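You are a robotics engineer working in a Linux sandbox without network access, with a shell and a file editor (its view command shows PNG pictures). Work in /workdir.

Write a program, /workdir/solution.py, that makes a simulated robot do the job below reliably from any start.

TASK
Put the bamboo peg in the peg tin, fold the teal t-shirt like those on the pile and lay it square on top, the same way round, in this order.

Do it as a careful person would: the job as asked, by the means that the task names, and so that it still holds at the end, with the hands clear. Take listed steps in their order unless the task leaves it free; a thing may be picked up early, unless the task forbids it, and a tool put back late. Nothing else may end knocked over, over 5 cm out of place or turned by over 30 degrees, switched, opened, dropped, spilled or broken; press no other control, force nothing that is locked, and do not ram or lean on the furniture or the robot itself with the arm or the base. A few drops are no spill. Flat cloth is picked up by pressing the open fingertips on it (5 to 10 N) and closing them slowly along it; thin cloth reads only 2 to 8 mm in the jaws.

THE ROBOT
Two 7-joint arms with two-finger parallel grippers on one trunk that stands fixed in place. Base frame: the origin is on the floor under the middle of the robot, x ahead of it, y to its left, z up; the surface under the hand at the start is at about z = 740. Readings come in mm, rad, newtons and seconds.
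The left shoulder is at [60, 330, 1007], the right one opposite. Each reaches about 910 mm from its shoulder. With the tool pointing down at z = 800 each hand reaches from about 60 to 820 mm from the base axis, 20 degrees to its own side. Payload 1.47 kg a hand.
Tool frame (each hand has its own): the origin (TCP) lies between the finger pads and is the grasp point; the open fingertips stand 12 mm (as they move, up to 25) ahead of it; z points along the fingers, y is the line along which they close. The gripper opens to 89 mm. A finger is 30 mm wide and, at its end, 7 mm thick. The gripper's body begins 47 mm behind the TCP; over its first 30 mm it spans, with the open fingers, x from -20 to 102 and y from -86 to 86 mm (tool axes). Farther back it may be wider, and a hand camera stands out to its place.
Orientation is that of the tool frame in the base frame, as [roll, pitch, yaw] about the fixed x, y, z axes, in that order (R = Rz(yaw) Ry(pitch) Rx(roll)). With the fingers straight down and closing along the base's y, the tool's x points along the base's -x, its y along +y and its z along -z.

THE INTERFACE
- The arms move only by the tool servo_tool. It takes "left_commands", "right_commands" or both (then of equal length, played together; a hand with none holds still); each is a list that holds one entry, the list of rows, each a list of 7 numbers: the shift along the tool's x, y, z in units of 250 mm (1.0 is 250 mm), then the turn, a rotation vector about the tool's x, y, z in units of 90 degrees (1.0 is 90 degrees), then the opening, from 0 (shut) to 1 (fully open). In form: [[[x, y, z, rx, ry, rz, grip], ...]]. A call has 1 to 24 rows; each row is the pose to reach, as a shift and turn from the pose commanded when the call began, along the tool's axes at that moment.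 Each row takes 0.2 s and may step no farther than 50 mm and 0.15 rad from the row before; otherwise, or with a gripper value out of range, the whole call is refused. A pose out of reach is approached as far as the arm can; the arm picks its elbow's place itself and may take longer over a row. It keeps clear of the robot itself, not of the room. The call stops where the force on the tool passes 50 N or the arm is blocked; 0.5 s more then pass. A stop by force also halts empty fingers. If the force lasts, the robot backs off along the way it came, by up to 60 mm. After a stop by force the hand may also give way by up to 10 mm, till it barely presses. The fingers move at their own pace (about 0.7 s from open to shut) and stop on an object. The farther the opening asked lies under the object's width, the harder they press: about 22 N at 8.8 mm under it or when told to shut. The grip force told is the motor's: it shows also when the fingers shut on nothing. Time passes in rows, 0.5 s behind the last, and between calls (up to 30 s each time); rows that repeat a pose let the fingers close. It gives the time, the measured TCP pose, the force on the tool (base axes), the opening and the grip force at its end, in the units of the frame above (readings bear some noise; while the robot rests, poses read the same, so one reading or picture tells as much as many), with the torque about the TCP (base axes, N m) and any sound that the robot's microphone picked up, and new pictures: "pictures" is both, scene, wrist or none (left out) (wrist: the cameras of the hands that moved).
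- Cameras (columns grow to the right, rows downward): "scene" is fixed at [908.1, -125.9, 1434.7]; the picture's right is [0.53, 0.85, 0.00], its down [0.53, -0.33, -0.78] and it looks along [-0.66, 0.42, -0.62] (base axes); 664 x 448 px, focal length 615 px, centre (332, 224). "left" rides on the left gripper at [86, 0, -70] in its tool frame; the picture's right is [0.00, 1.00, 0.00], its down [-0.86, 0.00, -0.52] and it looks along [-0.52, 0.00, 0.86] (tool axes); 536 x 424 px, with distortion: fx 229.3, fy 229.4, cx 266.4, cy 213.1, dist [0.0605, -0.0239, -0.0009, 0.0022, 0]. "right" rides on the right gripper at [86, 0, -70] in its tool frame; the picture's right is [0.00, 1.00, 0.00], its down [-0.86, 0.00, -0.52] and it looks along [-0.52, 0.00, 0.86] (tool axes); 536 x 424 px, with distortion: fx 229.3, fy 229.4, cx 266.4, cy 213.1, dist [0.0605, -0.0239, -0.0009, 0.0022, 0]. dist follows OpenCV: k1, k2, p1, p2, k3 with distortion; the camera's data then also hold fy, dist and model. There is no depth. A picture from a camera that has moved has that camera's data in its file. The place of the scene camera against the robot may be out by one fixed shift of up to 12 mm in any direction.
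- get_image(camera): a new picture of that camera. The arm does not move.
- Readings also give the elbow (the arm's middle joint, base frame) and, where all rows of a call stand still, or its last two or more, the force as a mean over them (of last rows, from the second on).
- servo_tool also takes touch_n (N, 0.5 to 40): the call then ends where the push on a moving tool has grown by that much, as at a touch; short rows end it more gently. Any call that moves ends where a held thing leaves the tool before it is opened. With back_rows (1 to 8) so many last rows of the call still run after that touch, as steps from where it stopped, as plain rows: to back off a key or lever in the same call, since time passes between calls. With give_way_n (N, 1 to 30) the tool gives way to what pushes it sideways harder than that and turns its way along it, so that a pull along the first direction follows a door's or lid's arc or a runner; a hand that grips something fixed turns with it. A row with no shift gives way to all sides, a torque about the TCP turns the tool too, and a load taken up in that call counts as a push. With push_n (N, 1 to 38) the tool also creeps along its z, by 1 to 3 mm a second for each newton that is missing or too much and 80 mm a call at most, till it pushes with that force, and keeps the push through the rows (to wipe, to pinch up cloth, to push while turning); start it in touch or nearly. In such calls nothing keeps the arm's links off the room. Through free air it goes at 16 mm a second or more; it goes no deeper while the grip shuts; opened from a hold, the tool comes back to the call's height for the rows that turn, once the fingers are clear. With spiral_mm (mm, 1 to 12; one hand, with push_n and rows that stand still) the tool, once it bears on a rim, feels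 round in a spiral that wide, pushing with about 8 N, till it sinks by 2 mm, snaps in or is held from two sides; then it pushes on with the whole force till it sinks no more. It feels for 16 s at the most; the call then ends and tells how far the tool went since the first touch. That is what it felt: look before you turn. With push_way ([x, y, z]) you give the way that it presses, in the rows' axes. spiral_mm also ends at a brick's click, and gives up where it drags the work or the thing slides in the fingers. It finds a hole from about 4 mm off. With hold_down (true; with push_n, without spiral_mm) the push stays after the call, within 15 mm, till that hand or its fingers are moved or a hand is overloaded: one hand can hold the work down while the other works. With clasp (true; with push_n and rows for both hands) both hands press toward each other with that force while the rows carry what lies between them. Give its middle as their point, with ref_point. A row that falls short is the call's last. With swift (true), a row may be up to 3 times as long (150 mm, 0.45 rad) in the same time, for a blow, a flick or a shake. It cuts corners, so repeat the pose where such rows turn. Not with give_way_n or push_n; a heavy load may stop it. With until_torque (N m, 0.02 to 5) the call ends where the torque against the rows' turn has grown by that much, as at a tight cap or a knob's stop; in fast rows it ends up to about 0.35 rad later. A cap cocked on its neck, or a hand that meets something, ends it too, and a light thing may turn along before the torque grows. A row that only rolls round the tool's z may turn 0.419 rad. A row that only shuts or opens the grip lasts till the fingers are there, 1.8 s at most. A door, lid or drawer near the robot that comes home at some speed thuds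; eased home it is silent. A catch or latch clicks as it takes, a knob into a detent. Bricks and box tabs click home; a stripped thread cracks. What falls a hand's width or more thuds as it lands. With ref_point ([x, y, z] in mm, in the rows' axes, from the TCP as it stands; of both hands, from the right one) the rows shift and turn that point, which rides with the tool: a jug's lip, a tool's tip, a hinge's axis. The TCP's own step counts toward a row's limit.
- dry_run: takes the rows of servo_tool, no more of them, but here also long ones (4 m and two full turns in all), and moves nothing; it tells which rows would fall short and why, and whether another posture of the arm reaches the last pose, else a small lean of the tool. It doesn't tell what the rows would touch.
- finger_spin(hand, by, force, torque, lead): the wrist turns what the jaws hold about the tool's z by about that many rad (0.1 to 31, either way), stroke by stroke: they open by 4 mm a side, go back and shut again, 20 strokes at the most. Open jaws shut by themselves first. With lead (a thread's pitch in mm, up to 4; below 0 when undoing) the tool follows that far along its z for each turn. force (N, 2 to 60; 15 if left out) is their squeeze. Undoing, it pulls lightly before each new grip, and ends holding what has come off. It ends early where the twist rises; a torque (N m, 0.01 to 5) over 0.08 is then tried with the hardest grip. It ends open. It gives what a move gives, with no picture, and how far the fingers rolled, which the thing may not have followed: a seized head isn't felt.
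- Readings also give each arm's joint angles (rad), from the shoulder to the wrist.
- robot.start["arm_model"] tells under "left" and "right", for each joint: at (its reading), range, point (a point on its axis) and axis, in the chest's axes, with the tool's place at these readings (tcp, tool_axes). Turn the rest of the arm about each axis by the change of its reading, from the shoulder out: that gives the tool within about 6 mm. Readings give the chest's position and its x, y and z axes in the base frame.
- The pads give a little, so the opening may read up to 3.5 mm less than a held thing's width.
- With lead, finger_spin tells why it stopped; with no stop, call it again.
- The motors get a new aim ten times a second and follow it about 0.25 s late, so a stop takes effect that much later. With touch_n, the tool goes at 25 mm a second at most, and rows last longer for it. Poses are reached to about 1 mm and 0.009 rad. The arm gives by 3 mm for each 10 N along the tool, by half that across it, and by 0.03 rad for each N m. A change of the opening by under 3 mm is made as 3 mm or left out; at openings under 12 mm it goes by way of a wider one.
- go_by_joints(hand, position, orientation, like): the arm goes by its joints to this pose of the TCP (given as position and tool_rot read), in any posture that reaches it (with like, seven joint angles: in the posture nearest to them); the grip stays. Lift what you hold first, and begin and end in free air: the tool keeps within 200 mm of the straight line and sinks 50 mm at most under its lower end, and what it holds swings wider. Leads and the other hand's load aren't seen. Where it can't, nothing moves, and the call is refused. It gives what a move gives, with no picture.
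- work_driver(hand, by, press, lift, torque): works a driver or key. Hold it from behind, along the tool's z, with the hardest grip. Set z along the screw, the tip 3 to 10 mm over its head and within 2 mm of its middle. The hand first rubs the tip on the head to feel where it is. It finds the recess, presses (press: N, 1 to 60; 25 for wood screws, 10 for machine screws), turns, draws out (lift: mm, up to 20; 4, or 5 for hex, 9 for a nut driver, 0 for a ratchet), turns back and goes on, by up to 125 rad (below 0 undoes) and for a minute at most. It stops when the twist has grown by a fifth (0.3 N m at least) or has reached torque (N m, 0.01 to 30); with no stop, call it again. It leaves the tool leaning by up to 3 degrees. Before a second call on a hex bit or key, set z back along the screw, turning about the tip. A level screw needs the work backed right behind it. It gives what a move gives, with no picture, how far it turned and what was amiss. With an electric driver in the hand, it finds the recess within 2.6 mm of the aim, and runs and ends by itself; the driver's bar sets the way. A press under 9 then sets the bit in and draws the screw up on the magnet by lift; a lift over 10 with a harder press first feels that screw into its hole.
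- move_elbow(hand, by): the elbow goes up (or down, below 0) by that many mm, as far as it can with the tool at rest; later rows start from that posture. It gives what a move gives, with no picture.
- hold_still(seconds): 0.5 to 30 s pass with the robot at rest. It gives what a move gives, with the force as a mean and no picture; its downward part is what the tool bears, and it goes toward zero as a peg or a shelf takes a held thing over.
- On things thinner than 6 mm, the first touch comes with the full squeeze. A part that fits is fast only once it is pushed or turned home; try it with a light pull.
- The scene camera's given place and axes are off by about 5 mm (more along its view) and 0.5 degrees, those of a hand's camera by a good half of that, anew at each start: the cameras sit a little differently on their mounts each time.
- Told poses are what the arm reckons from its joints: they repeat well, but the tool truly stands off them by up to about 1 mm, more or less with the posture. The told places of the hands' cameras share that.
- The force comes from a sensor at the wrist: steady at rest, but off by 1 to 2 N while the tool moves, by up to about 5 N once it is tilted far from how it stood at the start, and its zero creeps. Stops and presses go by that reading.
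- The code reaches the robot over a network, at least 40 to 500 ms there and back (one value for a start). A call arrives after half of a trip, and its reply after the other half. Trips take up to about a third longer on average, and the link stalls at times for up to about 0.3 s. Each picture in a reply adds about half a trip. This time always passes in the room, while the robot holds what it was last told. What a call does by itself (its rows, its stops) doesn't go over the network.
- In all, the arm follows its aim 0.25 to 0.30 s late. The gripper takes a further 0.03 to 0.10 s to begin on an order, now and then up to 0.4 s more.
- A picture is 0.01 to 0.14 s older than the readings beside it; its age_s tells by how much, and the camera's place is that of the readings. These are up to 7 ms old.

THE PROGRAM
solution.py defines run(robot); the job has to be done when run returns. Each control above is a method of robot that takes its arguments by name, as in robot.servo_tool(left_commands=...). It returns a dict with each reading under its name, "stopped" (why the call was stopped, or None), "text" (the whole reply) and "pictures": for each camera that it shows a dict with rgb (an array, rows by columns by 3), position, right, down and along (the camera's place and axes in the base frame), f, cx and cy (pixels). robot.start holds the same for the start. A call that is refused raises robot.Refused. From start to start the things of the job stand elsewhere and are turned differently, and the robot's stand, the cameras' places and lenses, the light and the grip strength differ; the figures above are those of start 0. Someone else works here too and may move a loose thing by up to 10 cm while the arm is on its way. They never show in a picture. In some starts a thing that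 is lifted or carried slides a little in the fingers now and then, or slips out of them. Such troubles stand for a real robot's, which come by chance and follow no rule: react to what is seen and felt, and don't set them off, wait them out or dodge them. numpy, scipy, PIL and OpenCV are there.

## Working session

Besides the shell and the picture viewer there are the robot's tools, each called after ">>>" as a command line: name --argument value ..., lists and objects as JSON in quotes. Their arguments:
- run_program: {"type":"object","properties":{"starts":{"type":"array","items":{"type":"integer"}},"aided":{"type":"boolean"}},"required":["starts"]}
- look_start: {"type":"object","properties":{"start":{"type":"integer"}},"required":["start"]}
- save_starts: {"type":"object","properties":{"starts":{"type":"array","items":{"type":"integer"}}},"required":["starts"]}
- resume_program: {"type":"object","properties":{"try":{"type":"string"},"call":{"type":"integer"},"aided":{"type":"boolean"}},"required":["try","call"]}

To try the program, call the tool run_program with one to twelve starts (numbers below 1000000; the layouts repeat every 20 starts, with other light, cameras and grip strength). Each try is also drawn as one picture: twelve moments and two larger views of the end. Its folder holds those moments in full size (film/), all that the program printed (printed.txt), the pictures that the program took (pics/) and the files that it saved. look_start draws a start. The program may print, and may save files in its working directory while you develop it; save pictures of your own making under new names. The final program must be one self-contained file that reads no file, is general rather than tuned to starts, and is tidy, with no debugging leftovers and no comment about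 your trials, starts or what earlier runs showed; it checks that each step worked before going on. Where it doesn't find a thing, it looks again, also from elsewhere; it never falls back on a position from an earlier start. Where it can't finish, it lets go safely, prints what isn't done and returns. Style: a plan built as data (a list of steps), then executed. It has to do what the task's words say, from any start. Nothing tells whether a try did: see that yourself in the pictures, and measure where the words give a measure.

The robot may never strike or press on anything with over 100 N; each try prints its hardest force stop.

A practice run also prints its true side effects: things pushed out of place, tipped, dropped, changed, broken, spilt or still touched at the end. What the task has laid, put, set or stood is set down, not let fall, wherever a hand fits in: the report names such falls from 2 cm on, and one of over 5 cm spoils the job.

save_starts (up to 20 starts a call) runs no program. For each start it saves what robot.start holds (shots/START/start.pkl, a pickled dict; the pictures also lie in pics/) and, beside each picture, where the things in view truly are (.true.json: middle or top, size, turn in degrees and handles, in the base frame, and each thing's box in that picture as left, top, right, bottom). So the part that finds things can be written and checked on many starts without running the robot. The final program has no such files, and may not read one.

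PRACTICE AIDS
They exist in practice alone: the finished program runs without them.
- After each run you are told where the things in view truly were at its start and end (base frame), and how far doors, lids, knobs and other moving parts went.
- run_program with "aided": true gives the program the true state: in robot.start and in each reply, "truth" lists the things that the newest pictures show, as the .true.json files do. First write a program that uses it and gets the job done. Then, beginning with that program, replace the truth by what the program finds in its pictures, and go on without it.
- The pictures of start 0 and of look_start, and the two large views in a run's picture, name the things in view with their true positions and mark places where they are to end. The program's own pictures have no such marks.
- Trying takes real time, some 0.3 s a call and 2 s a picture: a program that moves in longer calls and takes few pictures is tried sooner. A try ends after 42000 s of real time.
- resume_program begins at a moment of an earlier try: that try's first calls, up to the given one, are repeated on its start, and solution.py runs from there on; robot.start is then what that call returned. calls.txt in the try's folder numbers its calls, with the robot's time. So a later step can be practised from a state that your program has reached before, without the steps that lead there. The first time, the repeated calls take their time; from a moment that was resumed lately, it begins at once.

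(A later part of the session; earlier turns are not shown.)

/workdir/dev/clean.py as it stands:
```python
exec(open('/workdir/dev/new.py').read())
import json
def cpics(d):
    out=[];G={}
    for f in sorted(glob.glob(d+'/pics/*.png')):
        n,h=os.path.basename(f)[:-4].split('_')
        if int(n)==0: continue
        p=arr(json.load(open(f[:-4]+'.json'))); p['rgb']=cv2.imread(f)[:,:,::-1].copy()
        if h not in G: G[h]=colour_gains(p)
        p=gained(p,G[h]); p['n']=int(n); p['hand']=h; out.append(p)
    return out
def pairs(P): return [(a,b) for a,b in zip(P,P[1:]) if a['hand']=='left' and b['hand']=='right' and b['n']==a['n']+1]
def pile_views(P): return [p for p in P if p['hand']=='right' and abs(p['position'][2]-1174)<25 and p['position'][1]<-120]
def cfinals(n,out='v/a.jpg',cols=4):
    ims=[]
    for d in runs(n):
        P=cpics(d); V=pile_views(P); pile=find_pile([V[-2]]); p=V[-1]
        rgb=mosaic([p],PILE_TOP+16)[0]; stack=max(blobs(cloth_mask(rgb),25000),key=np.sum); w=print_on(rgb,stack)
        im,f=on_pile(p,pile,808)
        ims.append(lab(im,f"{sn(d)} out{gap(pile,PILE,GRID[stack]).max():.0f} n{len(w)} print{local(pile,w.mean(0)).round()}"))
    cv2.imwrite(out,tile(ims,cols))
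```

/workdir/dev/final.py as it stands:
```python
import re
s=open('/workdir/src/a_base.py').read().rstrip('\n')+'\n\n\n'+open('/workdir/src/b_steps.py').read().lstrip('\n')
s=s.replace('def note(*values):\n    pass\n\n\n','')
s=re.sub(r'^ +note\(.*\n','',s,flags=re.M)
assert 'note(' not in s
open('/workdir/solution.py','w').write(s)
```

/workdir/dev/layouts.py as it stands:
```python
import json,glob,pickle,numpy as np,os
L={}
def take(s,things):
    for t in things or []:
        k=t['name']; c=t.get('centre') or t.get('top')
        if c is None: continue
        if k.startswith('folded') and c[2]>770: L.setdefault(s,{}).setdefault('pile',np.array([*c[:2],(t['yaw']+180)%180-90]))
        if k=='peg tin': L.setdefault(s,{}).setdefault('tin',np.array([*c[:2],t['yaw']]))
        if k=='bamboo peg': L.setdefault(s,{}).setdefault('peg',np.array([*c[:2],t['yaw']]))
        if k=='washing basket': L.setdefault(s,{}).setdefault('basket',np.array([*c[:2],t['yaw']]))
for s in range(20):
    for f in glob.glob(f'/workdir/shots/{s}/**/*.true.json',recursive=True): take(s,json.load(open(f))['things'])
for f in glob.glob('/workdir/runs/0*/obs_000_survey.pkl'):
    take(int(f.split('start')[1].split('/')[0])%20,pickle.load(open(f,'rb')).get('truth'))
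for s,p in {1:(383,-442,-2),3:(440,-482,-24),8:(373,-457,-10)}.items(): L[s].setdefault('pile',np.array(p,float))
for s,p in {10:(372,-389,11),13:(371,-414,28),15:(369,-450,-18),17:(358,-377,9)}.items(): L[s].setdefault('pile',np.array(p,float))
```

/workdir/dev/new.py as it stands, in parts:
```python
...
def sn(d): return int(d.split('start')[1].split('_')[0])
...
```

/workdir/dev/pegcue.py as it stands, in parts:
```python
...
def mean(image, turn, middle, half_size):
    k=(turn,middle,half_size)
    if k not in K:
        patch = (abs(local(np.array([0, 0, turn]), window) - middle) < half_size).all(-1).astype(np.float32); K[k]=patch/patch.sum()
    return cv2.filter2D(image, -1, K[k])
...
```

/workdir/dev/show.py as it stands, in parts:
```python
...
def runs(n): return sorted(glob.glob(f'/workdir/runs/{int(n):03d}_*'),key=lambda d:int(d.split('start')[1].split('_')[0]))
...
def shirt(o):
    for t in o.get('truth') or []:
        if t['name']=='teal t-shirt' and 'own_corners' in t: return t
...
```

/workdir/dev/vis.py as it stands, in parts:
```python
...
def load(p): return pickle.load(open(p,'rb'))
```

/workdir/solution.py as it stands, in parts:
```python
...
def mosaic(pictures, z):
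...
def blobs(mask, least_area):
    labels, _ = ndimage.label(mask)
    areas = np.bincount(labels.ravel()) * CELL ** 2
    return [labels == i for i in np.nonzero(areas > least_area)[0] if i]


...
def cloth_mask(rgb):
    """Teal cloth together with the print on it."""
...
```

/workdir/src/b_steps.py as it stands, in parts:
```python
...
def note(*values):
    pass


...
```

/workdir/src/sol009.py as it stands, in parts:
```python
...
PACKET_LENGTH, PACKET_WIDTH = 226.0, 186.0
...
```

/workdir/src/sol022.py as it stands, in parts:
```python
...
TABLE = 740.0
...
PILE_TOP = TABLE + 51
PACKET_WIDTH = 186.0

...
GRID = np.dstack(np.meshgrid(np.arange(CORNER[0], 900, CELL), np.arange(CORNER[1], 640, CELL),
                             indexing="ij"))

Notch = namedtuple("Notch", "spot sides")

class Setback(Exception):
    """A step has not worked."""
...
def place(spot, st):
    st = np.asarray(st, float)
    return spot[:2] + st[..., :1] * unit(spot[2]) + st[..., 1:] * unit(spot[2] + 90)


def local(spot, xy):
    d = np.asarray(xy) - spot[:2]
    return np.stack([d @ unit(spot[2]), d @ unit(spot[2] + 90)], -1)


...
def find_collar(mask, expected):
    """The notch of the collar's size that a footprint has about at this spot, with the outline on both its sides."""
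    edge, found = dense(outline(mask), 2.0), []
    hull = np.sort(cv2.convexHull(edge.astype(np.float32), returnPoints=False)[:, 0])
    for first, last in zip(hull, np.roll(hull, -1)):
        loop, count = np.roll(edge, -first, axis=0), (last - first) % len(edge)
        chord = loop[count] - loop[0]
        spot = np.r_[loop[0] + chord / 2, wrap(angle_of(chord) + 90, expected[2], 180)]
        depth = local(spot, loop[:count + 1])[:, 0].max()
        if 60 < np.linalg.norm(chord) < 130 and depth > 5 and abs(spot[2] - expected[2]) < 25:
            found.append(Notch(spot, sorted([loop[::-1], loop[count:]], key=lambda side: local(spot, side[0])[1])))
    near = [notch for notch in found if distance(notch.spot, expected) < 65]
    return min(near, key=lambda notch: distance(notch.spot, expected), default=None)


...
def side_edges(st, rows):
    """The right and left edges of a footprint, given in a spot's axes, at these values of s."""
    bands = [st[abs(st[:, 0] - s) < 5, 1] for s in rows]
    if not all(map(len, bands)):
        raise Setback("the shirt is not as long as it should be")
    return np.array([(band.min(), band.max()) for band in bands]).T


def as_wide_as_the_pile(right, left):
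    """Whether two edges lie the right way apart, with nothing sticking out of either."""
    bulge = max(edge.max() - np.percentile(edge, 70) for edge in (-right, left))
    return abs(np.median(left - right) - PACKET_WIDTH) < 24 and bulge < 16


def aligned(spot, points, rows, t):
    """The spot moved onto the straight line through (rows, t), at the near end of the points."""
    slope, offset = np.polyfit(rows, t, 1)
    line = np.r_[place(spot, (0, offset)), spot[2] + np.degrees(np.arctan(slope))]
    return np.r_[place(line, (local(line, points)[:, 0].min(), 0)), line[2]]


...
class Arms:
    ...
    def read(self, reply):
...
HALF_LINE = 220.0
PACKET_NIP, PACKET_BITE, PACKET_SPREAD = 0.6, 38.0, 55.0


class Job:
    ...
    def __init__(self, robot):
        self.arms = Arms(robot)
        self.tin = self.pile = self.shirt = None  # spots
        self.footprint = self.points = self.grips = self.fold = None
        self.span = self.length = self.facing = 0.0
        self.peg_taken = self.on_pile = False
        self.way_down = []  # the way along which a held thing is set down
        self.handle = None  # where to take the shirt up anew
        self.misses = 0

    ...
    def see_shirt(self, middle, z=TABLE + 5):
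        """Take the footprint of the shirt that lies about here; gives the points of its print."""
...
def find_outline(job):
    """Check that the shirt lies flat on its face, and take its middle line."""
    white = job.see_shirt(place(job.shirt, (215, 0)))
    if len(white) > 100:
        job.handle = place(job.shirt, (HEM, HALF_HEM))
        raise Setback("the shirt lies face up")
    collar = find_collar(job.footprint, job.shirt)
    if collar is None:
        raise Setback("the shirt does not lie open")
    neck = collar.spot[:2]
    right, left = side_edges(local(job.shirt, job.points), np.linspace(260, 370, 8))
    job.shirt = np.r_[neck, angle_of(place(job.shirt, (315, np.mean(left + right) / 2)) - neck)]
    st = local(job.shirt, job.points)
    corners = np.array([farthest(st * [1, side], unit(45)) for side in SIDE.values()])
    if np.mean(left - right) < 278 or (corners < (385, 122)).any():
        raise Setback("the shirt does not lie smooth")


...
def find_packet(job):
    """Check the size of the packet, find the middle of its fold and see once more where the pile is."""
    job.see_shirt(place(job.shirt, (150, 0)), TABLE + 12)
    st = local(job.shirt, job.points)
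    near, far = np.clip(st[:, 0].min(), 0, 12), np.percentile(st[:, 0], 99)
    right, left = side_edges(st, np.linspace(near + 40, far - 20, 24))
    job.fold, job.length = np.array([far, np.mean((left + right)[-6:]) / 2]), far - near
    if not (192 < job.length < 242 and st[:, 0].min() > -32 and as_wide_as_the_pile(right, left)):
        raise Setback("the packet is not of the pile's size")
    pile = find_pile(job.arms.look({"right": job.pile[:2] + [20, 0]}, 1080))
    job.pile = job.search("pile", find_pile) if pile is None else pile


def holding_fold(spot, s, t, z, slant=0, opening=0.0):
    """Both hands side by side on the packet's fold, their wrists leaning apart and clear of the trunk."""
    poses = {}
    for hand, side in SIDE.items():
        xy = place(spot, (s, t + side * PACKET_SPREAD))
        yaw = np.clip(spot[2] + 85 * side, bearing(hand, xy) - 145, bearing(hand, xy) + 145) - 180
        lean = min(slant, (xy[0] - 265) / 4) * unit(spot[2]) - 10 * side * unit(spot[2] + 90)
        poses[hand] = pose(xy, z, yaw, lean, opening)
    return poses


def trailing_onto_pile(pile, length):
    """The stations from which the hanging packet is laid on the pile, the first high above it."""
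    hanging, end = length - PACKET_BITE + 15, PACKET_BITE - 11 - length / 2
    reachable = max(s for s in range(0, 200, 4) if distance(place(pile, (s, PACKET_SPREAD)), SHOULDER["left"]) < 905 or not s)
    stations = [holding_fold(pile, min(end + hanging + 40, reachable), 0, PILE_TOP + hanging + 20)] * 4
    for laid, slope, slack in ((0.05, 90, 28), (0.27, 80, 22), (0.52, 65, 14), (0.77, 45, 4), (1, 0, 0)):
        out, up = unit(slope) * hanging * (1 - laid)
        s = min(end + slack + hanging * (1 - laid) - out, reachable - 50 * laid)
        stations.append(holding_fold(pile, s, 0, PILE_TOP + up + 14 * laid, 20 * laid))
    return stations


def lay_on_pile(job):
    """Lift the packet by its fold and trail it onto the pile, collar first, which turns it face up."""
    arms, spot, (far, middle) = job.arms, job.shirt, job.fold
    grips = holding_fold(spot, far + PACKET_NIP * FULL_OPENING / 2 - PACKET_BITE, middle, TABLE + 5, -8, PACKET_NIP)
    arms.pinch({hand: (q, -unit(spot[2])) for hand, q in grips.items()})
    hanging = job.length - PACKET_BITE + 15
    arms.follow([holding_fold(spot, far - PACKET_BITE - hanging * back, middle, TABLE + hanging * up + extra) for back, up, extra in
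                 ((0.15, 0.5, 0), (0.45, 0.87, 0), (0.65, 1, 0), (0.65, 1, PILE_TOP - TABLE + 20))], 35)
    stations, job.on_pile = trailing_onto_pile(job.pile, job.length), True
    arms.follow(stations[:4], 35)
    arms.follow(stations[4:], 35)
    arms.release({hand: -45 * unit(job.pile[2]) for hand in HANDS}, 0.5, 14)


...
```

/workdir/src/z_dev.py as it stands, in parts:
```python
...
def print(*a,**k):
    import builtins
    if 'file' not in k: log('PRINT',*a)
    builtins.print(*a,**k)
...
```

```bash
cd /workdir && python3 - <<'E'
def edit(path,pairs):
    s=open(path).read()
    for a,b in pairs:
        assert s.count(a)==1,(s.count(a),a)
        s=s.replace(a,b)
    open(path,'w').write(s)
edit('src/a_base.py',[
('PACKET_WIDTH = 186.0','PACKET_LENGTH, PACKET_WIDTH = 209.0, 186.0'),
('Notch = namedtuple("Notch", "spot sides")','Notch = namedtuple("Notch", "spot width depth sides")'),
('''        depth = local(spot, loop[:count + 1])[:, 0].max()
        if 60 < np.linalg.norm(chord) < 130 and depth > 5 and abs(spot[2] - expected[2]) < 25:
            found.append(Notch(spot, sorted([loop[::-1], loop[count:]], key=lambda side: local(spot, side[0])[1])))
''','''        width, depth = np.linalg.norm(chord), local(spot, loop[:count + 1])[:, 0].max()
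        if 60 < width < 130 and depth > 5 and abs(spot[2] - expected[2]) < 25:
            sides = sorted([loop[::-1], loop[count:]], key=lambda side: local(spot, side[0])[1])
            found.append(Notch(spot, width, depth, sides))
'''),
])
edit('src/b_steps.py',[
('PACKET_NIP, PACKET_BITE, PACKET_SPREAD = 0.6, 38.0, 55.0\n','PACKET_NIP, PACKET_BITE, PACKET_SPREAD = 0.6, 38.0, 55.0\nPACKET_HANGS = PACKET_LENGTH - PACKET_BITE + 15\n'),
('''        self.footprint = self.points = self.grips = self.fold = None
        self.span = self.length = self.facing = 0.0
''','''        self.footprint = self.points = self.grips = None
        self.span = self.length = self.facing = 0.0
'''),
('''        raise Setback("the shirt does not lie open")
''','''        raise Setback("the shirt does not lie open")
    if collar.width > 113 or collar.depth > 30:
        raise Setback("the collar lies crumpled")
'''),
('''    """Check the size of the packet, find the middle of its fold and see once more where the pile is."""
    job.see_shirt(place(job.shirt, (150, 0)), TABLE + 12)
    st = local(job.shirt, job.points)
    near, far = np.clip(st[:, 0].min(), 0, 12), np.percentile(st[:, 0], 99)
    right, left = side_edges(st, np.linspace(near + 40, far - 20, 24))
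    job.fold, job.length = np.array([far, np.mean((left + right)[-6:]) / 2]), far - near
    note("packet", st[:, 0].min(), far)
    if not (192 < job.length < 242 and st[:, 0].min() > -32 and as_wide_as_the_pile(right, left)):
''','''    """Take the packet's middle line anew, check its size and see once more where the pile is."""
    job.see_shirt(place(job.shirt, (150, 0)), TABLE + 12)
    st = local(job.shirt, job.points)
    rows = np.linspace(st[:, 0].min() + 48, st[:, 0].max() - 30, 24)
    right, left = side_edges(st, rows)
    job.shirt = aligned(job.shirt, job.points, rows, (left + right) / 2)
    job.length = np.percentile(local(job.shirt, job.points)[:, 0], 99)
    if not (186 < job.length < 245 and as_wide_as_the_pile(right, left)):
'''),
('def holding_fold(spot, s, t, z, slant=0, opening=0.0):','def holding_fold(spot, s, z, slant=0, opening=0.0):'),
('xy = place(spot, (s, t + side * PACKET_SPREAD))','xy = place(spot, (s, side * PACKET_SPREAD))'),
('def trailing_onto_pile(pile, length):','def trailing_onto_pile(pile):'),
('hanging, end = length - PACKET_BITE + 15, PACKET_BITE - 11 - length / 2','hanging, end = PACKET_HANGS, PACKET_BITE - 11 - PACKET_LENGTH / 2'),
('reachable), 0, PILE_TOP + hanging + 20)]','reachable), PILE_TOP + hanging + 20)]'),
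('holding_fold(pile, s, 0, PILE_TOP','holding_fold(pile, s, PILE_TOP'),
('arms, spot, (far, middle) = job.arms, job.shirt, job.fold','arms, spot, far, hanging = job.arms, job.shirt, job.length, PACKET_HANGS'),
('- PACKET_BITE, middle, TABLE + 5, -8','- PACKET_BITE, TABLE + 5, -8'),
('    hanging = job.length - PACKET_BITE + 15\n',''),
('hanging * back, middle, TABLE','hanging * back, TABLE'),
('trailing_onto_pile(job.pile, job.length)','trailing_onto_pile(job.pile)'),
])
E
python3 dev/final.py; diff src/sol022.py solution.py; grep -n "job.fold\b\|\.fold\b" solution.py
cat > /tmp/t.py <<'E'
exec(open('dev/clean.py').read())
exec(open('solution.py').read())
import pickle,types
find_pile=lambda P:np.zeros(3)
for c in pickle.load(open('/tmp/packets.pkl','rb')):
    if c['run'] in (818,819): continue
    job=types.SimpleNamespace(shirt=c['spot'],points=GRID[c['fp']],see_shirt=lambda *a:None,pile=np.zeros(3),arms=types.SimpleNamespace(look=lambda *a:None))
    st=local(c['spot'],job.points); far=np.percentile(st[:,0],99); r,l=side_edges(st,np.linspace(np.clip(st[:,0].min(),0,12)+40,far-20,24)); old=place(c['spot'],(far,np.mean((l+r)[-6:])/2))
    try: find_packet(job); ok='ok'
    except Setback as e: ok=str(e)
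    print(c['run'],ok,'turn %.1f length %.0f'%(job.shirt[2]-c['spot'][2],job.length),'fold moved',local(job.shirt,old)-(job.length,0),end=' | ' if c['run']%2 else '\n')
E
python3 /tmp/t.py
```

```text
20c20
< PACKET_WIDTH = 186.0
---
> PACKET_LENGTH, PACKET_WIDTH = 209.0, 186.0
45c45
< Notch = namedtuple("Notch", "spot sides")
---
> Notch = namedtuple("Notch", "spot width depth sides")
396,398c396,399
<         depth = local(spot, loop[:count + 1])[:, 0].max()
<         if 60 < np.linalg.norm(chord) < 130 and depth > 5 and abs(spot[2] - expected[2]) < 25:
<             found.append(Notch(spot, sorted([loop[::-1], loop[count:]], key=lambda side: local(spot, side[0])[1])))
---
>         width, depth = np.linalg.norm(chord), local(spot, loop[:count + 1])[:, 0].max()
>         if 60 < width < 130 and depth > 5 and abs(spot[2] - expected[2]) < 25:
>             sides = sorted([loop[::-1], loop[count:]], key=lambda side: local(spot, side[0])[1])
>             found.append(Notch(spot, width, depth, sides))
640a642
> PACKET_HANGS = PACKET_LENGTH - PACKET_BITE + 15
649c651
<         self.footprint = self.points = self.grips = self.fold = None
---
>         self.footprint = self.points = self.grips = None
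938a941,942
>     if collar.width > 113 or collar.depth > 30:
>         raise Setback("the collar lies crumpled")
1031c1035
<     """Check the size of the packet, find the middle of its fold and see once more where the pile is."""
---
>     """Take the packet's middle line anew, check its size and see once more where the pile is."""
1034,1037c1038,1042
<     near, far = np.clip(st[:, 0].min(), 0, 12), np.percentile(st[:, 0], 99)
<     right, left = side_edges(st, np.linspace(near + 40, far - 20, 24))
<     job.fold, job.length = np.array([far, np.mean((left + right)[-6:]) / 2]), far - near
<     if not (192 < job.length < 242 and st[:, 0].min() > -32 and as_wide_as_the_pile(right, left)):
---
>     rows = np.linspace(st[:, 0].min() + 48, st[:, 0].max() - 30, 24)
>     right, left = side_edges(st, rows)
>     job.shirt = aligned(job.shirt, job.points, rows, (left + right) / 2)
>     job.length = np.percentile(local(job.shirt, job.points)[:, 0], 99)
>     if not (186 < job.length < 245 and as_wide_as_the_pile(right, left)):
1043c1048
< def holding_fold(spot, s, t, z, slant=0, opening=0.0):
---
> def holding_fold(spot, s, z, slant=0, opening=0.0):
1047c1052
<         xy = place(spot, (s, t + side * PACKET_SPREAD))
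---
>         xy = place(spot, (s, side * PACKET_SPREAD))
1054c1059
< def trailing_onto_pile(pile, length):
---
> def trailing_onto_pile(pile):
1056c1061
<     hanging, end = length - PACKET_BITE + 15, PACKET_BITE - 11 - length / 2
---
>     hanging, end = PACKET_HANGS, PACKET_BITE - 11 - PACKET_LENGTH / 2
1058c1063
<     stations = [holding_fold(pile, min(end + hanging + 40, reachable), 0, PILE_TOP + hanging + 20)] * 4
---
>     stations = [holding_fold(pile, min(end + hanging + 40, reachable), PILE_TOP + hanging + 20)] * 4
1062c1067
<         stations.append(holding_fold(pile, s, 0, PILE_TOP + up + 14 * laid, 20 * laid))
---
>         stations.append(holding_fold(pile, s, PILE_TOP + up + 14 * laid, 20 * laid))
1068,1069c1073,1074
<     arms, spot, (far, middle) = job.arms, job.shirt, job.fold
<     grips = holding_fold(spot, far + PACKET_NIP * FULL_OPENING / 2 - PACKET_BITE, middle, TABLE + 5, -8, PACKET_NIP)
---
>     arms, spot, far, hanging = job.arms, job.shirt, job.length, PACKET_HANGS
>     grips = holding_fold(spot, far + PACKET_NIP * FULL_OPENING / 2 - PACKET_BITE, TABLE + 5, -8, PACKET_NIP)
1071,1072c1076
<     hanging = job.length - PACKET_BITE + 15
<     arms.follow([holding_fold(spot, far - PACKET_BITE - hanging * back, middle, TABLE + hanging * up + extra) for back, up, extra in
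---
>     arms.follow([holding_fold(spot, far - PACKET_BITE - hanging * back, TABLE + hanging * up + extra) for back, up, extra in
1074c1078
<     stations, job.on_pile = trailing_onto_pile(job.pile, job.length), True
---
>     stations, job.on_pile = trailing_onto_pile(job.pile), True
700 ok turn -1.3 length 209 fold moved [-0.1  1.1]
702 ok turn -0.7 length 216 fold moved [-0.1 -0.6]
703 ok turn -0.9 length 212 fold moved [-0.2  0.2] | 705 ok turn -0.5 length 211 fold moved [-0.1  0.4] | 707 ok turn -1.3 length 207 fold moved [0.4 0.3] | 709 ok turn -0.4 length 209 fold moved [0.  0.5] | 710 ok turn -0.9 length 212 fold moved [-0.   0.8]
800 ok turn -0.8 length 207 fold moved [-0.3  0.3]
802 ok turn -0.5 length 208 fold moved [0.1 0.4]
804 ok turn 2.1 length 207 fold moved [ 1.2 -1.4]
806 ok turn -1.3 length 206 fold moved [-0.3  0.9]
808 ok turn -0.7 length 204 fold moved [0.5 0.5]
811 ok turn 1.4 length 196 fold moved [ 0.2 -0.3] | 812 ok turn -1.6 length 206 fold moved [-0.3  0.8]
813 ok turn -1.4 length 214 fold moved [-0.3  1.4] | 817 ok turn -0.3 length 213 fold moved [ 0.  -0.3] | 900 ok turn -2.0 length 212 fold moved [-0.5  1.6]
901 ok turn 1.2 length 205 fold moved [-0.3 -1. ] | 902 ok turn -0.8 length 203 fold moved [0.1 1.2]
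903 ok turn -1.0 length 220 fold moved [-0.2  0.2] | 904 ok turn -1.4 length 211 fold moved [0.3 0.4]
905 ok turn 1.3 length 200 fold moved [-0.7 -0.5] | 906 ok turn -0.2 length 209 fold moved [ 0.1 -0.2]
907 ok turn -0.8 length 211 fold moved [-0.8  0. ] | 909 ok turn -0.9 length 212 fold moved [0.1 0.1] | 910 ok turn -0.8 length 216 fold moved [-0.6  1.3]
915 ok turn -0.3 length 206 fold moved [-0.1  0.2] | 916 ok turn -0.5 length 205 fold moved [0.2 0.7]
908 ok turn -1.3 length 212 fold moved [-0.   0.4]
911 ok turn -1.0 length 208 fold moved [-0.1  1.3] | 912 ok turn -0.7 length 216 fold moved [-0.2  0.5]
913 ok turn -1.5 length 212 fold moved [-1.2  0.5] | 914 ok turn -1.3 length 205 fold moved [-0.4  0.5]
917 ok turn -7.9 length 215 fold moved [3.2 4.2] | 918 ok turn -1.3 length 204 fold moved [-0.4  1. ]
919 ok turn 1.0 length 199 fold moved [-0.  -1.1] | 921 ok turn -1.0 length 219 fold moved [-0.2 -0.1] | 924 ok turn -2.0 length 205 fold moved [-0.2  1.6]
```

```bash
cd /workdir && (timeout 500 python3 dev/fake2.py 4 3 17 2>&1 | grep -v "close call" | tail -24)
```

```text
start 4
   spot [270. 210. -10.] tin 5.0 board 21.0
   spot [215. 116.   0.] tin 25.0 board 26.0
     39 lay_face_down right [300. -47. 826.] j7 0.54 3.04 j4 2.59 j6 0.63 1.83
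     40 lay_face_down right [300. -47. 770.] j7 3.02 3.05 j4 2.61 j6 0.44 0.59
     41 lay_face_down right [287. -33. 764.] j7 3.0 3.05 j4 2.61 j6 0.42 0.42
     42 lay_face_down right [ 704.  -17. 1186.] j7 1.51 2.99 j4 2.59 j6 0.56 1.58
     78 lay_on_pile left [ 330. -162.  828.] j7 2.39 2.97 j4 2.08 j6 0.5 1.22
     79 lay_on_pile left [ 286. -173.  922.] j7 2.93 2.99 j4 2.09 j6 0.5 0.75
     80 pat_flat left [470. 330. 964.] j7 0.22 2.94 j4 2.47 j6 0.73 1.11
   time 206 calls 95
start 3
   spot [370.  50.   0.] tin 50.0 board 104.0
   spot [235.  12.   0.] tin 71.0 board 141.0
   time 208 calls 94
start 17
   spot [370.  60.   5.] tin 34.0 board 34.0
   spot [235.  12.   0.] tin 108.0 board 78.0
   time 202 calls 94
```

```bash
cd /workdir && cp solution.py src/sol023.py && grep -c "note(" solution.py; awk 'length>135' solution.py | wc -l
```

```text
0
1
```

>>> run_program --starts '[937,938,939,940,941,942,943,944,945,946,947,948]'

```text
start 937: the program ran to its end; ended at 294 s after 125 calls; force stops 0; side effects: none; picture: runs/023_start937/film.png
truly, at the start (base frame, mm): bamboo peg middle [340.0, 395.0, 748.0], turned -92.0 degrees; peg tin top [451.0, 374.0, 744.0], turned 14.0 degrees; teal t-shirt middle [403.0, 114.0, 772.0], its own corners (two of the hem, then the upper outer ends) [[324.0, 110.0, 741.0], [396.0, 118.0, 741.0], [452.0, 16.0, 741.0], [348.0, 191.0, 741.0]], the middle of its top edge [487.0, 92.0, 745.0], 21% lying open; peg tin middle [451.0, 374.0, 760.0], turned 14.0 degrees
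truly, at the end (base frame, mm): bamboo peg middle [444.0, 376.0, 752.0], turned -167.0 degrees; peg tin top [451.0, 374.0, 744.0], turned 14.0 degrees; teal t-shirt middle [342.0, -383.0, 805.0], its own corners (two of the hem, then the upper outer ends) [[437.0, -350.0, 795.0], [423.0, -392.0, 798.0], [349.0, -415.0, 803.0], [348.0, -344.0, 803.0]], the middle of its top edge [457.0, -375.0, 792.0], 26% lying open; peg tin middle [451.0, 374.0, 760.0], turned 14.0 degrees

start 938: the program ran to its end; ended at 301 s after 124 calls; force stops 0; side effects: none; picture: runs/023_start938/film.png
truly, at the start (base frame, mm): bamboo peg middle [333.0, 357.0, 748.0], turned 16.0 degrees; peg tin top [471.0, 378.0, 744.0], turned -91.0 degrees; teal t-shirt middle [403.0, 64.0, 772.0], its own corners (two of the hem, then the upper outer ends) [[324.0, 60.0, 741.0], [396.0, 68.0, 741.0], [452.0, -34.0, 741.0], [348.0, 141.0, 741.0]], the middle of its top edge [487.0, 42.0, 745.0], 21% lying open; peg tin middle [471.0, 378.0, 760.0], turned -91.0 degrees
truly, at the end (base frame, mm): bamboo peg middle [467.0, 376.0, 752.0], turned 88.0 degrees; peg tin top [471.0, 378.0, 744.0], turned -91.0 degrees; teal t-shirt middle [358.0, -439.0, 804.0], its own corners (two of the hem, then the upper outer ends) [[445.0, -396.0, 800.0], [457.0, -453.0, 799.0], [364.0, -438.0, 806.0], [351.0, -383.0, 799.0]], the middle of its top edge [465.0, -410.0, 792.0], 25% lying open; peg tin middle [471.0, 378.0, 760.0], turned -91.0 degrees

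start 939: the program ran to its end; ended at 291 s after 129 calls; force stops 0; side effects: none; picture: runs/023_start939/film.png
truly, at the start (base frame, mm): bamboo peg middle [342.0, 386.0, 748.0], turned -23.0 degrees; peg tin top [470.0, 362.0, 744.0], turned -107.0 degrees; teal t-shirt middle [403.0, 114.0, 772.0], its own corners (two of the hem, then the upper outer ends) [[324.0, 110.0, 741.0], [396.0, 118.0, 741.0], [452.0, 16.0, 741.0], [348.0, 191.0, 741.0]], the middle of its top edge [487.0, 92.0, 745.0], 21% lying open; peg tin middle [470.0, 362.0, 760.0], turned -107.0 degrees; folded teal t-shirt middle [412.0, -203.0, 780.0], turned -104.0 degrees; folded teal t-shirt middle [419.0, -214.0, 759.0], turned -107.0 degrees; shirt board middle [417.0, -208.0, 744.0], turned -106.0 degrees
truly, at the end (base frame, mm): bamboo peg middle [471.0, 363.0, 752.0], turned 71.0 degrees; peg tin top [470.0, 362.0, 744.0], turned -107.0 degrees; teal t-shirt middle [391.0, -195.0, 804.0], its own corners (two of the hem, then the upper outer ends) [[493.0, -202.0, 800.0], [475.0, -244.0, 800.0], [419.0, -165.0, 808.0], [425.0, -188.0, 803.0]], the middle of its top edge [493.0, -236.0, 792.0], 27% lying open; folded teal t-shirt middle [412.0, -203.0, 780.0], turned -104.0 degrees; folded teal t-shirt middle [419.0, -214.0, 759.0], turned -107.0 degrees; peg tin middle [470.0, 362.0, 760.0], turned -107.0 degrees

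start 940: the program ran to its end; ended at 258 s after 125 calls; force stops 0; side effects: none; picture: runs/023_start940/film.png
truly, at the start (base frame, mm): bamboo peg middle [325.0, 359.0, 748.0], turned 177.0 degrees; peg tin top [519.0, 447.0, 744.0], turned -115.0 degrees; teal t-shirt middle [403.0, 114.0, 772.0], its own corners (two of the hem, then the upper outer ends) [[324.0, 110.0, 741.0], [396.0, 118.0, 741.0], [452.0, 16.0, 741.0], [348.0, 191.0, 741.0]], the middle of its top edge [487.0, 92.0, 745.0], 21% lying open; peg tin middle [519.0, 447.0, 760.0], turned -115.0 degrees
truly, at the end (base frame, mm): bamboo peg middle [518.0, 444.0, 752.0], turned -115.0 degrees; peg tin top [519.0, 447.0, 744.0], turned -115.0 degrees; teal t-shirt middle [386.0, -372.0, 804.0], its own corners (two of the hem, then the upper outer ends) [[483.0, -394.0, 796.0], [443.0, -428.0, 796.0], [417.0, -351.0, 816.0], [416.0, -348.0, 804.0]], the middle of its top edge [492.0, -420.0, 791.0], 27% lying open; folded teal t-shirt middle [388.0, -375.0, 780.0], turned -113.0 degrees

start 941: the program ran to its end; ended at 267 s after 125 calls; force stops 0; side effects: none; picture: runs/023_start941/film.png
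truly, at the start (base frame, mm): bamboo peg middle [354.0, 323.0, 748.0], turned -78.0 degrees; peg tin top [517.0, 337.0, 744.0], turned -103.0 degrees; teal t-shirt middle [403.0, 14.0, 772.0], its own corners (two of the hem, then the upper outer ends) [[324.0, 10.0, 741.0], [396.0, 18.0, 741.0], [452.0, -84.0, 741.0], [348.0, 91.0, 741.0]], the middle of its top edge [487.0, -8.0, 745.0], 21% lying open; peg tin middle [517.0, 337.0, 760.0], turned -103.0 degrees
truly, at the end (base frame, mm): bamboo peg middle [515.0, 334.0, 752.0], turned 77.0 degrees; peg tin top [517.0, 337.0, 744.0], turned -103.0 degrees; teal t-shirt middle [372.0, -446.0, 804.0], its own corners (two of the hem, then the upper outer ends) [[465.0, -431.0, 796.0], [454.0, -474.0, 796.0], [402.0, -505.0, 801.0], [380.0, -386.0, 801.0]], the middle of its top edge [489.0, -444.0, 792.0], 26% lying open; peg tin middle [517.0, 337.0, 760.0], turned -103.0 degrees

start 942: the program ran to its end; ended at 269 s after 124 calls; force stops 0; side effects: none; picture: runs/023_start942/film.png
truly, at the start (base frame, mm): bamboo peg middle [328.0, 426.0, 748.0], turned -56.0 degrees; peg tin top [445.0, 389.0, 744.0], turned -88.0 degrees; teal t-shirt middle [403.0, 114.0, 772.0], its own corners (two of the hem, then the upper outer ends) [[324.0, 110.0, 741.0], [396.0, 118.0, 741.0], [452.0, 16.0, 741.0], [348.0, 191.0, 741.0]], the middle of its top edge [487.0, 92.0, 745.0], 21% lying open; peg tin middle [445.0, 389.0, 760.0], turned -88.0 degrees; folded teal t-shirt middle [385.0, -335.0, 780.0], turned -66.0 degrees
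truly, at the end (base frame, mm): bamboo peg middle [444.0, 387.0, 752.0], turned 92.0 degrees; peg tin top [445.0, 389.0, 744.0], turned -88.0 degrees; teal t-shirt middle [378.0, -342.0, 804.0], its own corners (two of the hem, then the upper outer ends) [[461.0, -284.0, 795.0], [460.0, -317.0, 796.0], [389.0, -365.0, 811.0], [374.0, -335.0, 798.0]], the middle of its top edge [481.0, -304.0, 792.0], 27% lying open; folded teal t-shirt middle [385.0, -335.0, 780.0], turned -66.0 degrees; peg tin middle [445.0, 389.0, 760.0], turned -88.0 degrees

start 943: the program ran to its end; ended at 261 s after 125 calls; force stops 0; side effects: none; picture: runs/023_start943/film.png
truly, at the start (base frame, mm): bamboo peg middle [338.0, 303.0, 748.0], turned 50.0 degrees; peg tin top [501.0, 314.0, 744.0], turned -91.0 degrees; teal t-shirt middle [403.0, 14.0, 772.0], its own corners (two of the hem, then the upper outer ends) [[324.0, 10.0, 741.0], [396.0, 18.0, 741.0], [452.0, -84.0, 741.0], [348.0, 91.0, 741.0]], the middle of its top edge [487.0, -8.0, 745.0], 21% lying open; peg tin middle [501.0, 314.0, 760.0], turned -91.0 degrees
truly, at the end (base frame, mm): bamboo peg middle [502.0, 318.0, 752.0], turned -91.0 degrees; peg tin top [501.0, 314.0, 744.0], turned -91.0 degrees; teal t-shirt middle [426.0, -471.0, 809.0], its own corners (two of the hem, then the upper outer ends) [[465.0, -489.0, 792.0], [465.0, -500.0, 794.0], [414.0, -501.0, 809.0], [470.0, -423.0, 805.0]], the middle of its top edge [496.0, -512.0, 792.0], 25% lying open; peg tin middle [501.0, 314.0, 760.0], turned -91.0 degrees

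start 944: the program ran to its end; ended at 581 s after 273 calls; force stops 0; side effects: none; picture: runs/023_start944/film.png
truly, at the start (base frame, mm): bamboo peg middle [325.0, 427.0, 748.0], turned 99.0 degrees; peg tin top [441.0, 375.0, 744.0], turned 62.0 degrees; teal t-shirt middle [403.0, 114.0, 772.0], its own corners (two of the hem, then the upper outer ends) [[324.0, 110.0, 741.0], [396.0, 118.0, 741.0], [452.0, 16.0, 741.0], [348.0, 191.0, 741.0]], the middle of its top edge [487.0, 92.0, 745.0], 21% lying open; peg tin middle [441.0, 375.0, 760.0], turned 62.0 degrees; folded teal t-shirt middle [426.0, -201.0, 780.0], turned -77.0 degrees; folded teal t-shirt middle [439.0, -200.0, 759.0], turned -80.0 degrees; shirt board middle [433.0, -203.0, 744.0], turned -78.0 degrees
truly, at the end (base frame, mm): bamboo peg middle [438.0, 374.0, 752.0], turned 61.0 degrees; peg tin top [441.0, 376.0, 744.0], turned 62.0 degrees; teal t-shirt middle [412.0, -202.0, 804.0], its own corners (two of the hem, then the upper outer ends) [[499.0, -154.0, 803.0], [521.0, -232.0, 801.0], [401.0, -221.0, 800.0], [424.0, -234.0, 802.0]], the middle of its top edge [519.0, -187.0, 800.0], 27% lying open; folded teal t-shirt middle [426.0, -201.0, 780.0], turned -77.0 degrees; folded teal t-shirt middle [439.0, -200.0, 759.0], turned -80.0 degrees; peg tin middle [441.0, 376.0, 760.0], turned 62.0 degrees
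Could not find its outline: the shirt does not lie open
Could not find its outline: the shirt does not lie open
Could not find its outline: the shirt does not lie open

start 945: the program ran to its end; ended at 259 s after 128 calls; force stops 0; side effects: none; picture: runs/023_start945/film.png
truly, at the start (base frame, mm): bamboo peg middle [354.0, 397.0, 748.0], turned -103.0 degrees; peg tin top [525.0, 398.0, 744.0], turned -111.0 degrees; teal t-shirt middle [403.0, 114.0, 772.0], its own corners (two of the hem, then the upper outer ends) [[324.0, 110.0, 741.0], [396.0, 118.0, 741.0], [452.0, 16.0, 741.0], [348.0, 191.0, 741.0]], the middle of its top edge [487.0, 92.0, 745.0], 21% lying open; peg tin middle [525.0, 398.0, 760.0], turned -111.0 degrees
truly, at the end (base frame, mm): bamboo peg middle [526.0, 396.0, 752.0], turned -113.0 degrees; peg tin top [525.0, 398.0, 744.0], turned -111.0 degrees; teal t-shirt middle [422.0, -381.0, 805.0], its own corners (two of the hem, then the upper outer ends) [[507.0, -334.0, 798.0], [520.0, -367.0, 800.0], [432.0, -323.0, 808.0], [413.0, -343.0, 800.0]], the middle of its top edge [521.0, -337.0, 792.0], 25% lying open; folded teal t-shirt middle [441.0, -375.0, 780.0], turned -62.0 degrees

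start 946: the program ran to its end; ended at 246 s after 128 calls; force stops 0; side effects: none; picture: runs/023_start946/film.png
truly, at the start (base frame, mm): bamboo peg middle [323.0, 403.0, 748.0], turned -102.0 degrees; peg tin top [452.0, 324.0, 744.0], turned 63.0 degrees; teal t-shirt middle [403.0, 64.0, 772.0], its own corners (two of the hem, then the upper outer ends) [[324.0, 60.0, 741.0], [396.0, 68.0, 741.0], [452.0, -34.0, 741.0], [348.0, 141.0, 741.0]], the middle of its top edge [487.0, 42.0, 745.0], 21% lying open; peg tin middle [452.0, 324.0, 760.0], turned 63.0 degrees
truly, at the end (base frame, mm): bamboo peg middle [455.0, 322.0, 752.0], turned -117.0 degrees; peg tin top [452.0, 324.0, 744.0], turned 63.0 degrees; teal t-shirt middle [339.0, -307.0, 803.0], its own corners (two of the hem, then the upper outer ends) [[430.0, -265.0, 799.0], [441.0, -320.0, 799.0], [351.0, -344.0, 800.0], [326.0, -251.0, 800.0]], the middle of its top edge [447.0, -273.0, 792.0], 27% lying open; folded teal t-shirt middle [361.0, -297.0, 780.0], turned -71.0 degrees; peg tin middle [452.0, 324.0, 760.0], turned 63.0 degrees

start 947: the program ran to its end; ended at 260 s after 128 calls; force stops 0; side effects: none; picture: runs/023_start947/film.png
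truly, at the start (base frame, mm): bamboo peg middle [349.0, 324.0, 748.0], turned -75.0 degrees; peg tin top [468.0, 387.0, 744.0], turned -120.0 degrees; teal t-shirt middle [403.0, 64.0, 772.0], its own corners (two of the hem, then the upper outer ends) [[324.0, 60.0, 741.0], [396.0, 68.0, 741.0], [452.0, -34.0, 741.0], [348.0, 141.0, 741.0]], the middle of its top edge [487.0, 42.0, 745.0], 21% lying open; peg tin middle [468.0, 387.0, 760.0], turned -120.0 degrees
truly, at the end (base frame, mm): bamboo peg middle [466.0, 385.0, 752.0], turned 60.0 degrees; peg tin top [468.0, 387.0, 744.0], turned -120.0 degrees; teal t-shirt middle [369.0, -363.0, 805.0], its own corners (two of the hem, then the upper outer ends) [[454.0, -283.0, 796.0], [454.0, -378.0, 792.0], [385.0, -382.0, 806.0], [364.0, -288.0, 800.0]], the middle of its top edge [471.0, -334.0, 792.0], 27% lying open; folded teal t-shirt middle [376.0, -360.0, 780.0], turned -63.0 degrees; peg tin middle [468.0, 387.0, 760.0], turned -120.0 degrees

start 948: the program ran to its end; ended at 295 s after 129 calls; force stops 0; side effects: none; picture: runs/023_start948/film.png
truly, at the start (base frame, mm): bamboo peg middle [325.0, 281.0, 748.0], turned -90.0 degrees; peg tin top [466.0, 277.0, 744.0], turned -86.0 degrees; teal t-shirt middle [403.0, 14.0, 772.0], its own corners (two of the hem, then the upper outer ends) [[324.0, 10.0, 741.0], [396.0, 18.0, 741.0], [452.0, -84.0, 741.0], [348.0, 91.0, 741.0]], the middle of its top edge [487.0, -8.0, 745.0], 21% lying open; peg tin middle [466.0, 277.0, 760.0], turned -86.0 degrees
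truly, at the end (base frame, mm): bamboo peg middle [464.0, 277.0, 752.0], turned -86.0 degrees; peg tin top [466.0, 277.0, 744.0], turned -86.0 degrees; teal t-shirt middle [359.0, -449.0, 805.0], its own corners (two of the hem, then the upper outer ends) [[462.0, -458.0, 802.0], [449.0, -493.0, 806.0], [369.0, -425.0, 818.0], [352.0, -405.0, 799.0]], the middle of its top edge [468.0, -476.0, 811.0], 25% lying open; peg tin middle [466.0, 277.0, 760.0], turned -86.0 degrees
```

```bash
cd /workdir && cmp solution.py src/sol023.py && python3 -c "
exec(open('dev/clean.py').read()); cfinals(23)" 2>&1 | tail -5; cat > /tmp/m.py <<'E'
exec(open('dev/clean.py').read())
T={937:((358,-377,9),(342,-383),(457,-375)),938:(None,(358,-439),(465,-410)),939:((412,-203,-14),(391,-195),(493,-236)),940:((388,-375,-23),(386,-372),(492,-420)),941:((383,-442,-2),(372,-446),(489,-444)),942:((385,-335,24),(378,-342),(481,-304)),943:((440,-482,-24),(426,-471),(496,-512)),944:((426,-201,13),(412,-202),(519,-187)),945:((441,-375,28),(422,-381),(521,-337)),946:((361,-297,19),(339,-307),(447,-273)),947:((376,-360,27),(369,-363),(471,-334)),948:((373,-457,-10),(359,-449),(468,-476))}
for d in runs(23):
    P=cpics(d); V=pile_views(P); seen=find_pile([V[-2]]); t,c,n=T[sn(d)]; pile=seen if t is None else np.array(t,float)
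    rgb=mosaic([V[-1]],PILE_TOP+10)[0]; stack=max(blobs(cloth_mask(rgb),25000),key=np.sum); st=local(seen,GRID[stack])
    print(sn(d),'seen pile',seen,'| true middle',local(pile,c),'neck',local(pile,n),'| stack s',np.array([st[:,0].min(),st[:,0].max()]),'t',np.array([st[:,1].min(),st[:,1].max()]))
E
python3 /tmp/m.py
```

```text
937 seen pile [ 358.6 -375.8    8. ] | true middle [-16.7  -3.4] neck [ 98.1 -13.5] | stack s [-121.7  113.5] t [-95.   90.5]
938 seen pile [ 374.3 -431.1   16.3] | true middle [-17.9  -3. ] neck [93.  -5.3] | stack s [-119.8  110.7] t [-95.8  96.1]
939 seen pile [ 407.7 -200.6  -13.4] | true middle [-22.3   2.7] neck [ 86.6 -12.4] | stack s [-127.7  114.6] t [-89.4  95.7]
940 seen pile [ 390.7 -377.4  -24.1] | true middle [-3.  2.] neck [113.3  -0.8] | stack s [-114.1  123.8] t [-91.5  91.5]
941 seen pile [ 387.7 -447.5   -2.5] | true middle [-10.9  -4.4] neck [106.    1.7] | stack s [-116.9  118.1] t [-90.9  97.4]
942 seen pile [ 389.7 -337.9   22. ] | true middle [-9.2 -3.5] neck [100.3 -10.7] | stack s [-115.4  113. ] t [-99.   97.1]
943 seen pile [ 448.2 -480.7  -21.3] | true middle [-17.3   4.4] neck [63.4 -4.6] | stack s [-121.   113.5] t [-94.2  94.8]
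944 seen pile [ 426.6 -196.1   10. ] | true middle [-13.9   2.2] neck [93.8 -7.3] | stack s [-115.4  112.4] t [-99.3 102.1]
945 seen pile [ 440.  -374.3   25.3] | true middle [-19.6   3.6] neck [88.5 -4. ] | stack s [-124.3  111.2] t [-90.2  91.3]
946 seen pile [ 361.3 -298.6   16.8] | true middle [-24.1  -2.3] neck [89.1 -5.3] | stack s [-133.5  111.6] t [-105.5   98.2]
947 seen pile [ 376.9 -359.7   23.5] | true middle [-7.6  0.5] neck [ 96.4 -20. ] | stack s [-114.1  111.8] t [-96.5  95. ]
948 seen pile [ 372.9 -453.5   -9.1] | true middle [-15.2   5.4] neck [96.9 -2.2] | stack s [-116.2  114.2] t [-92.8  94. ]
```

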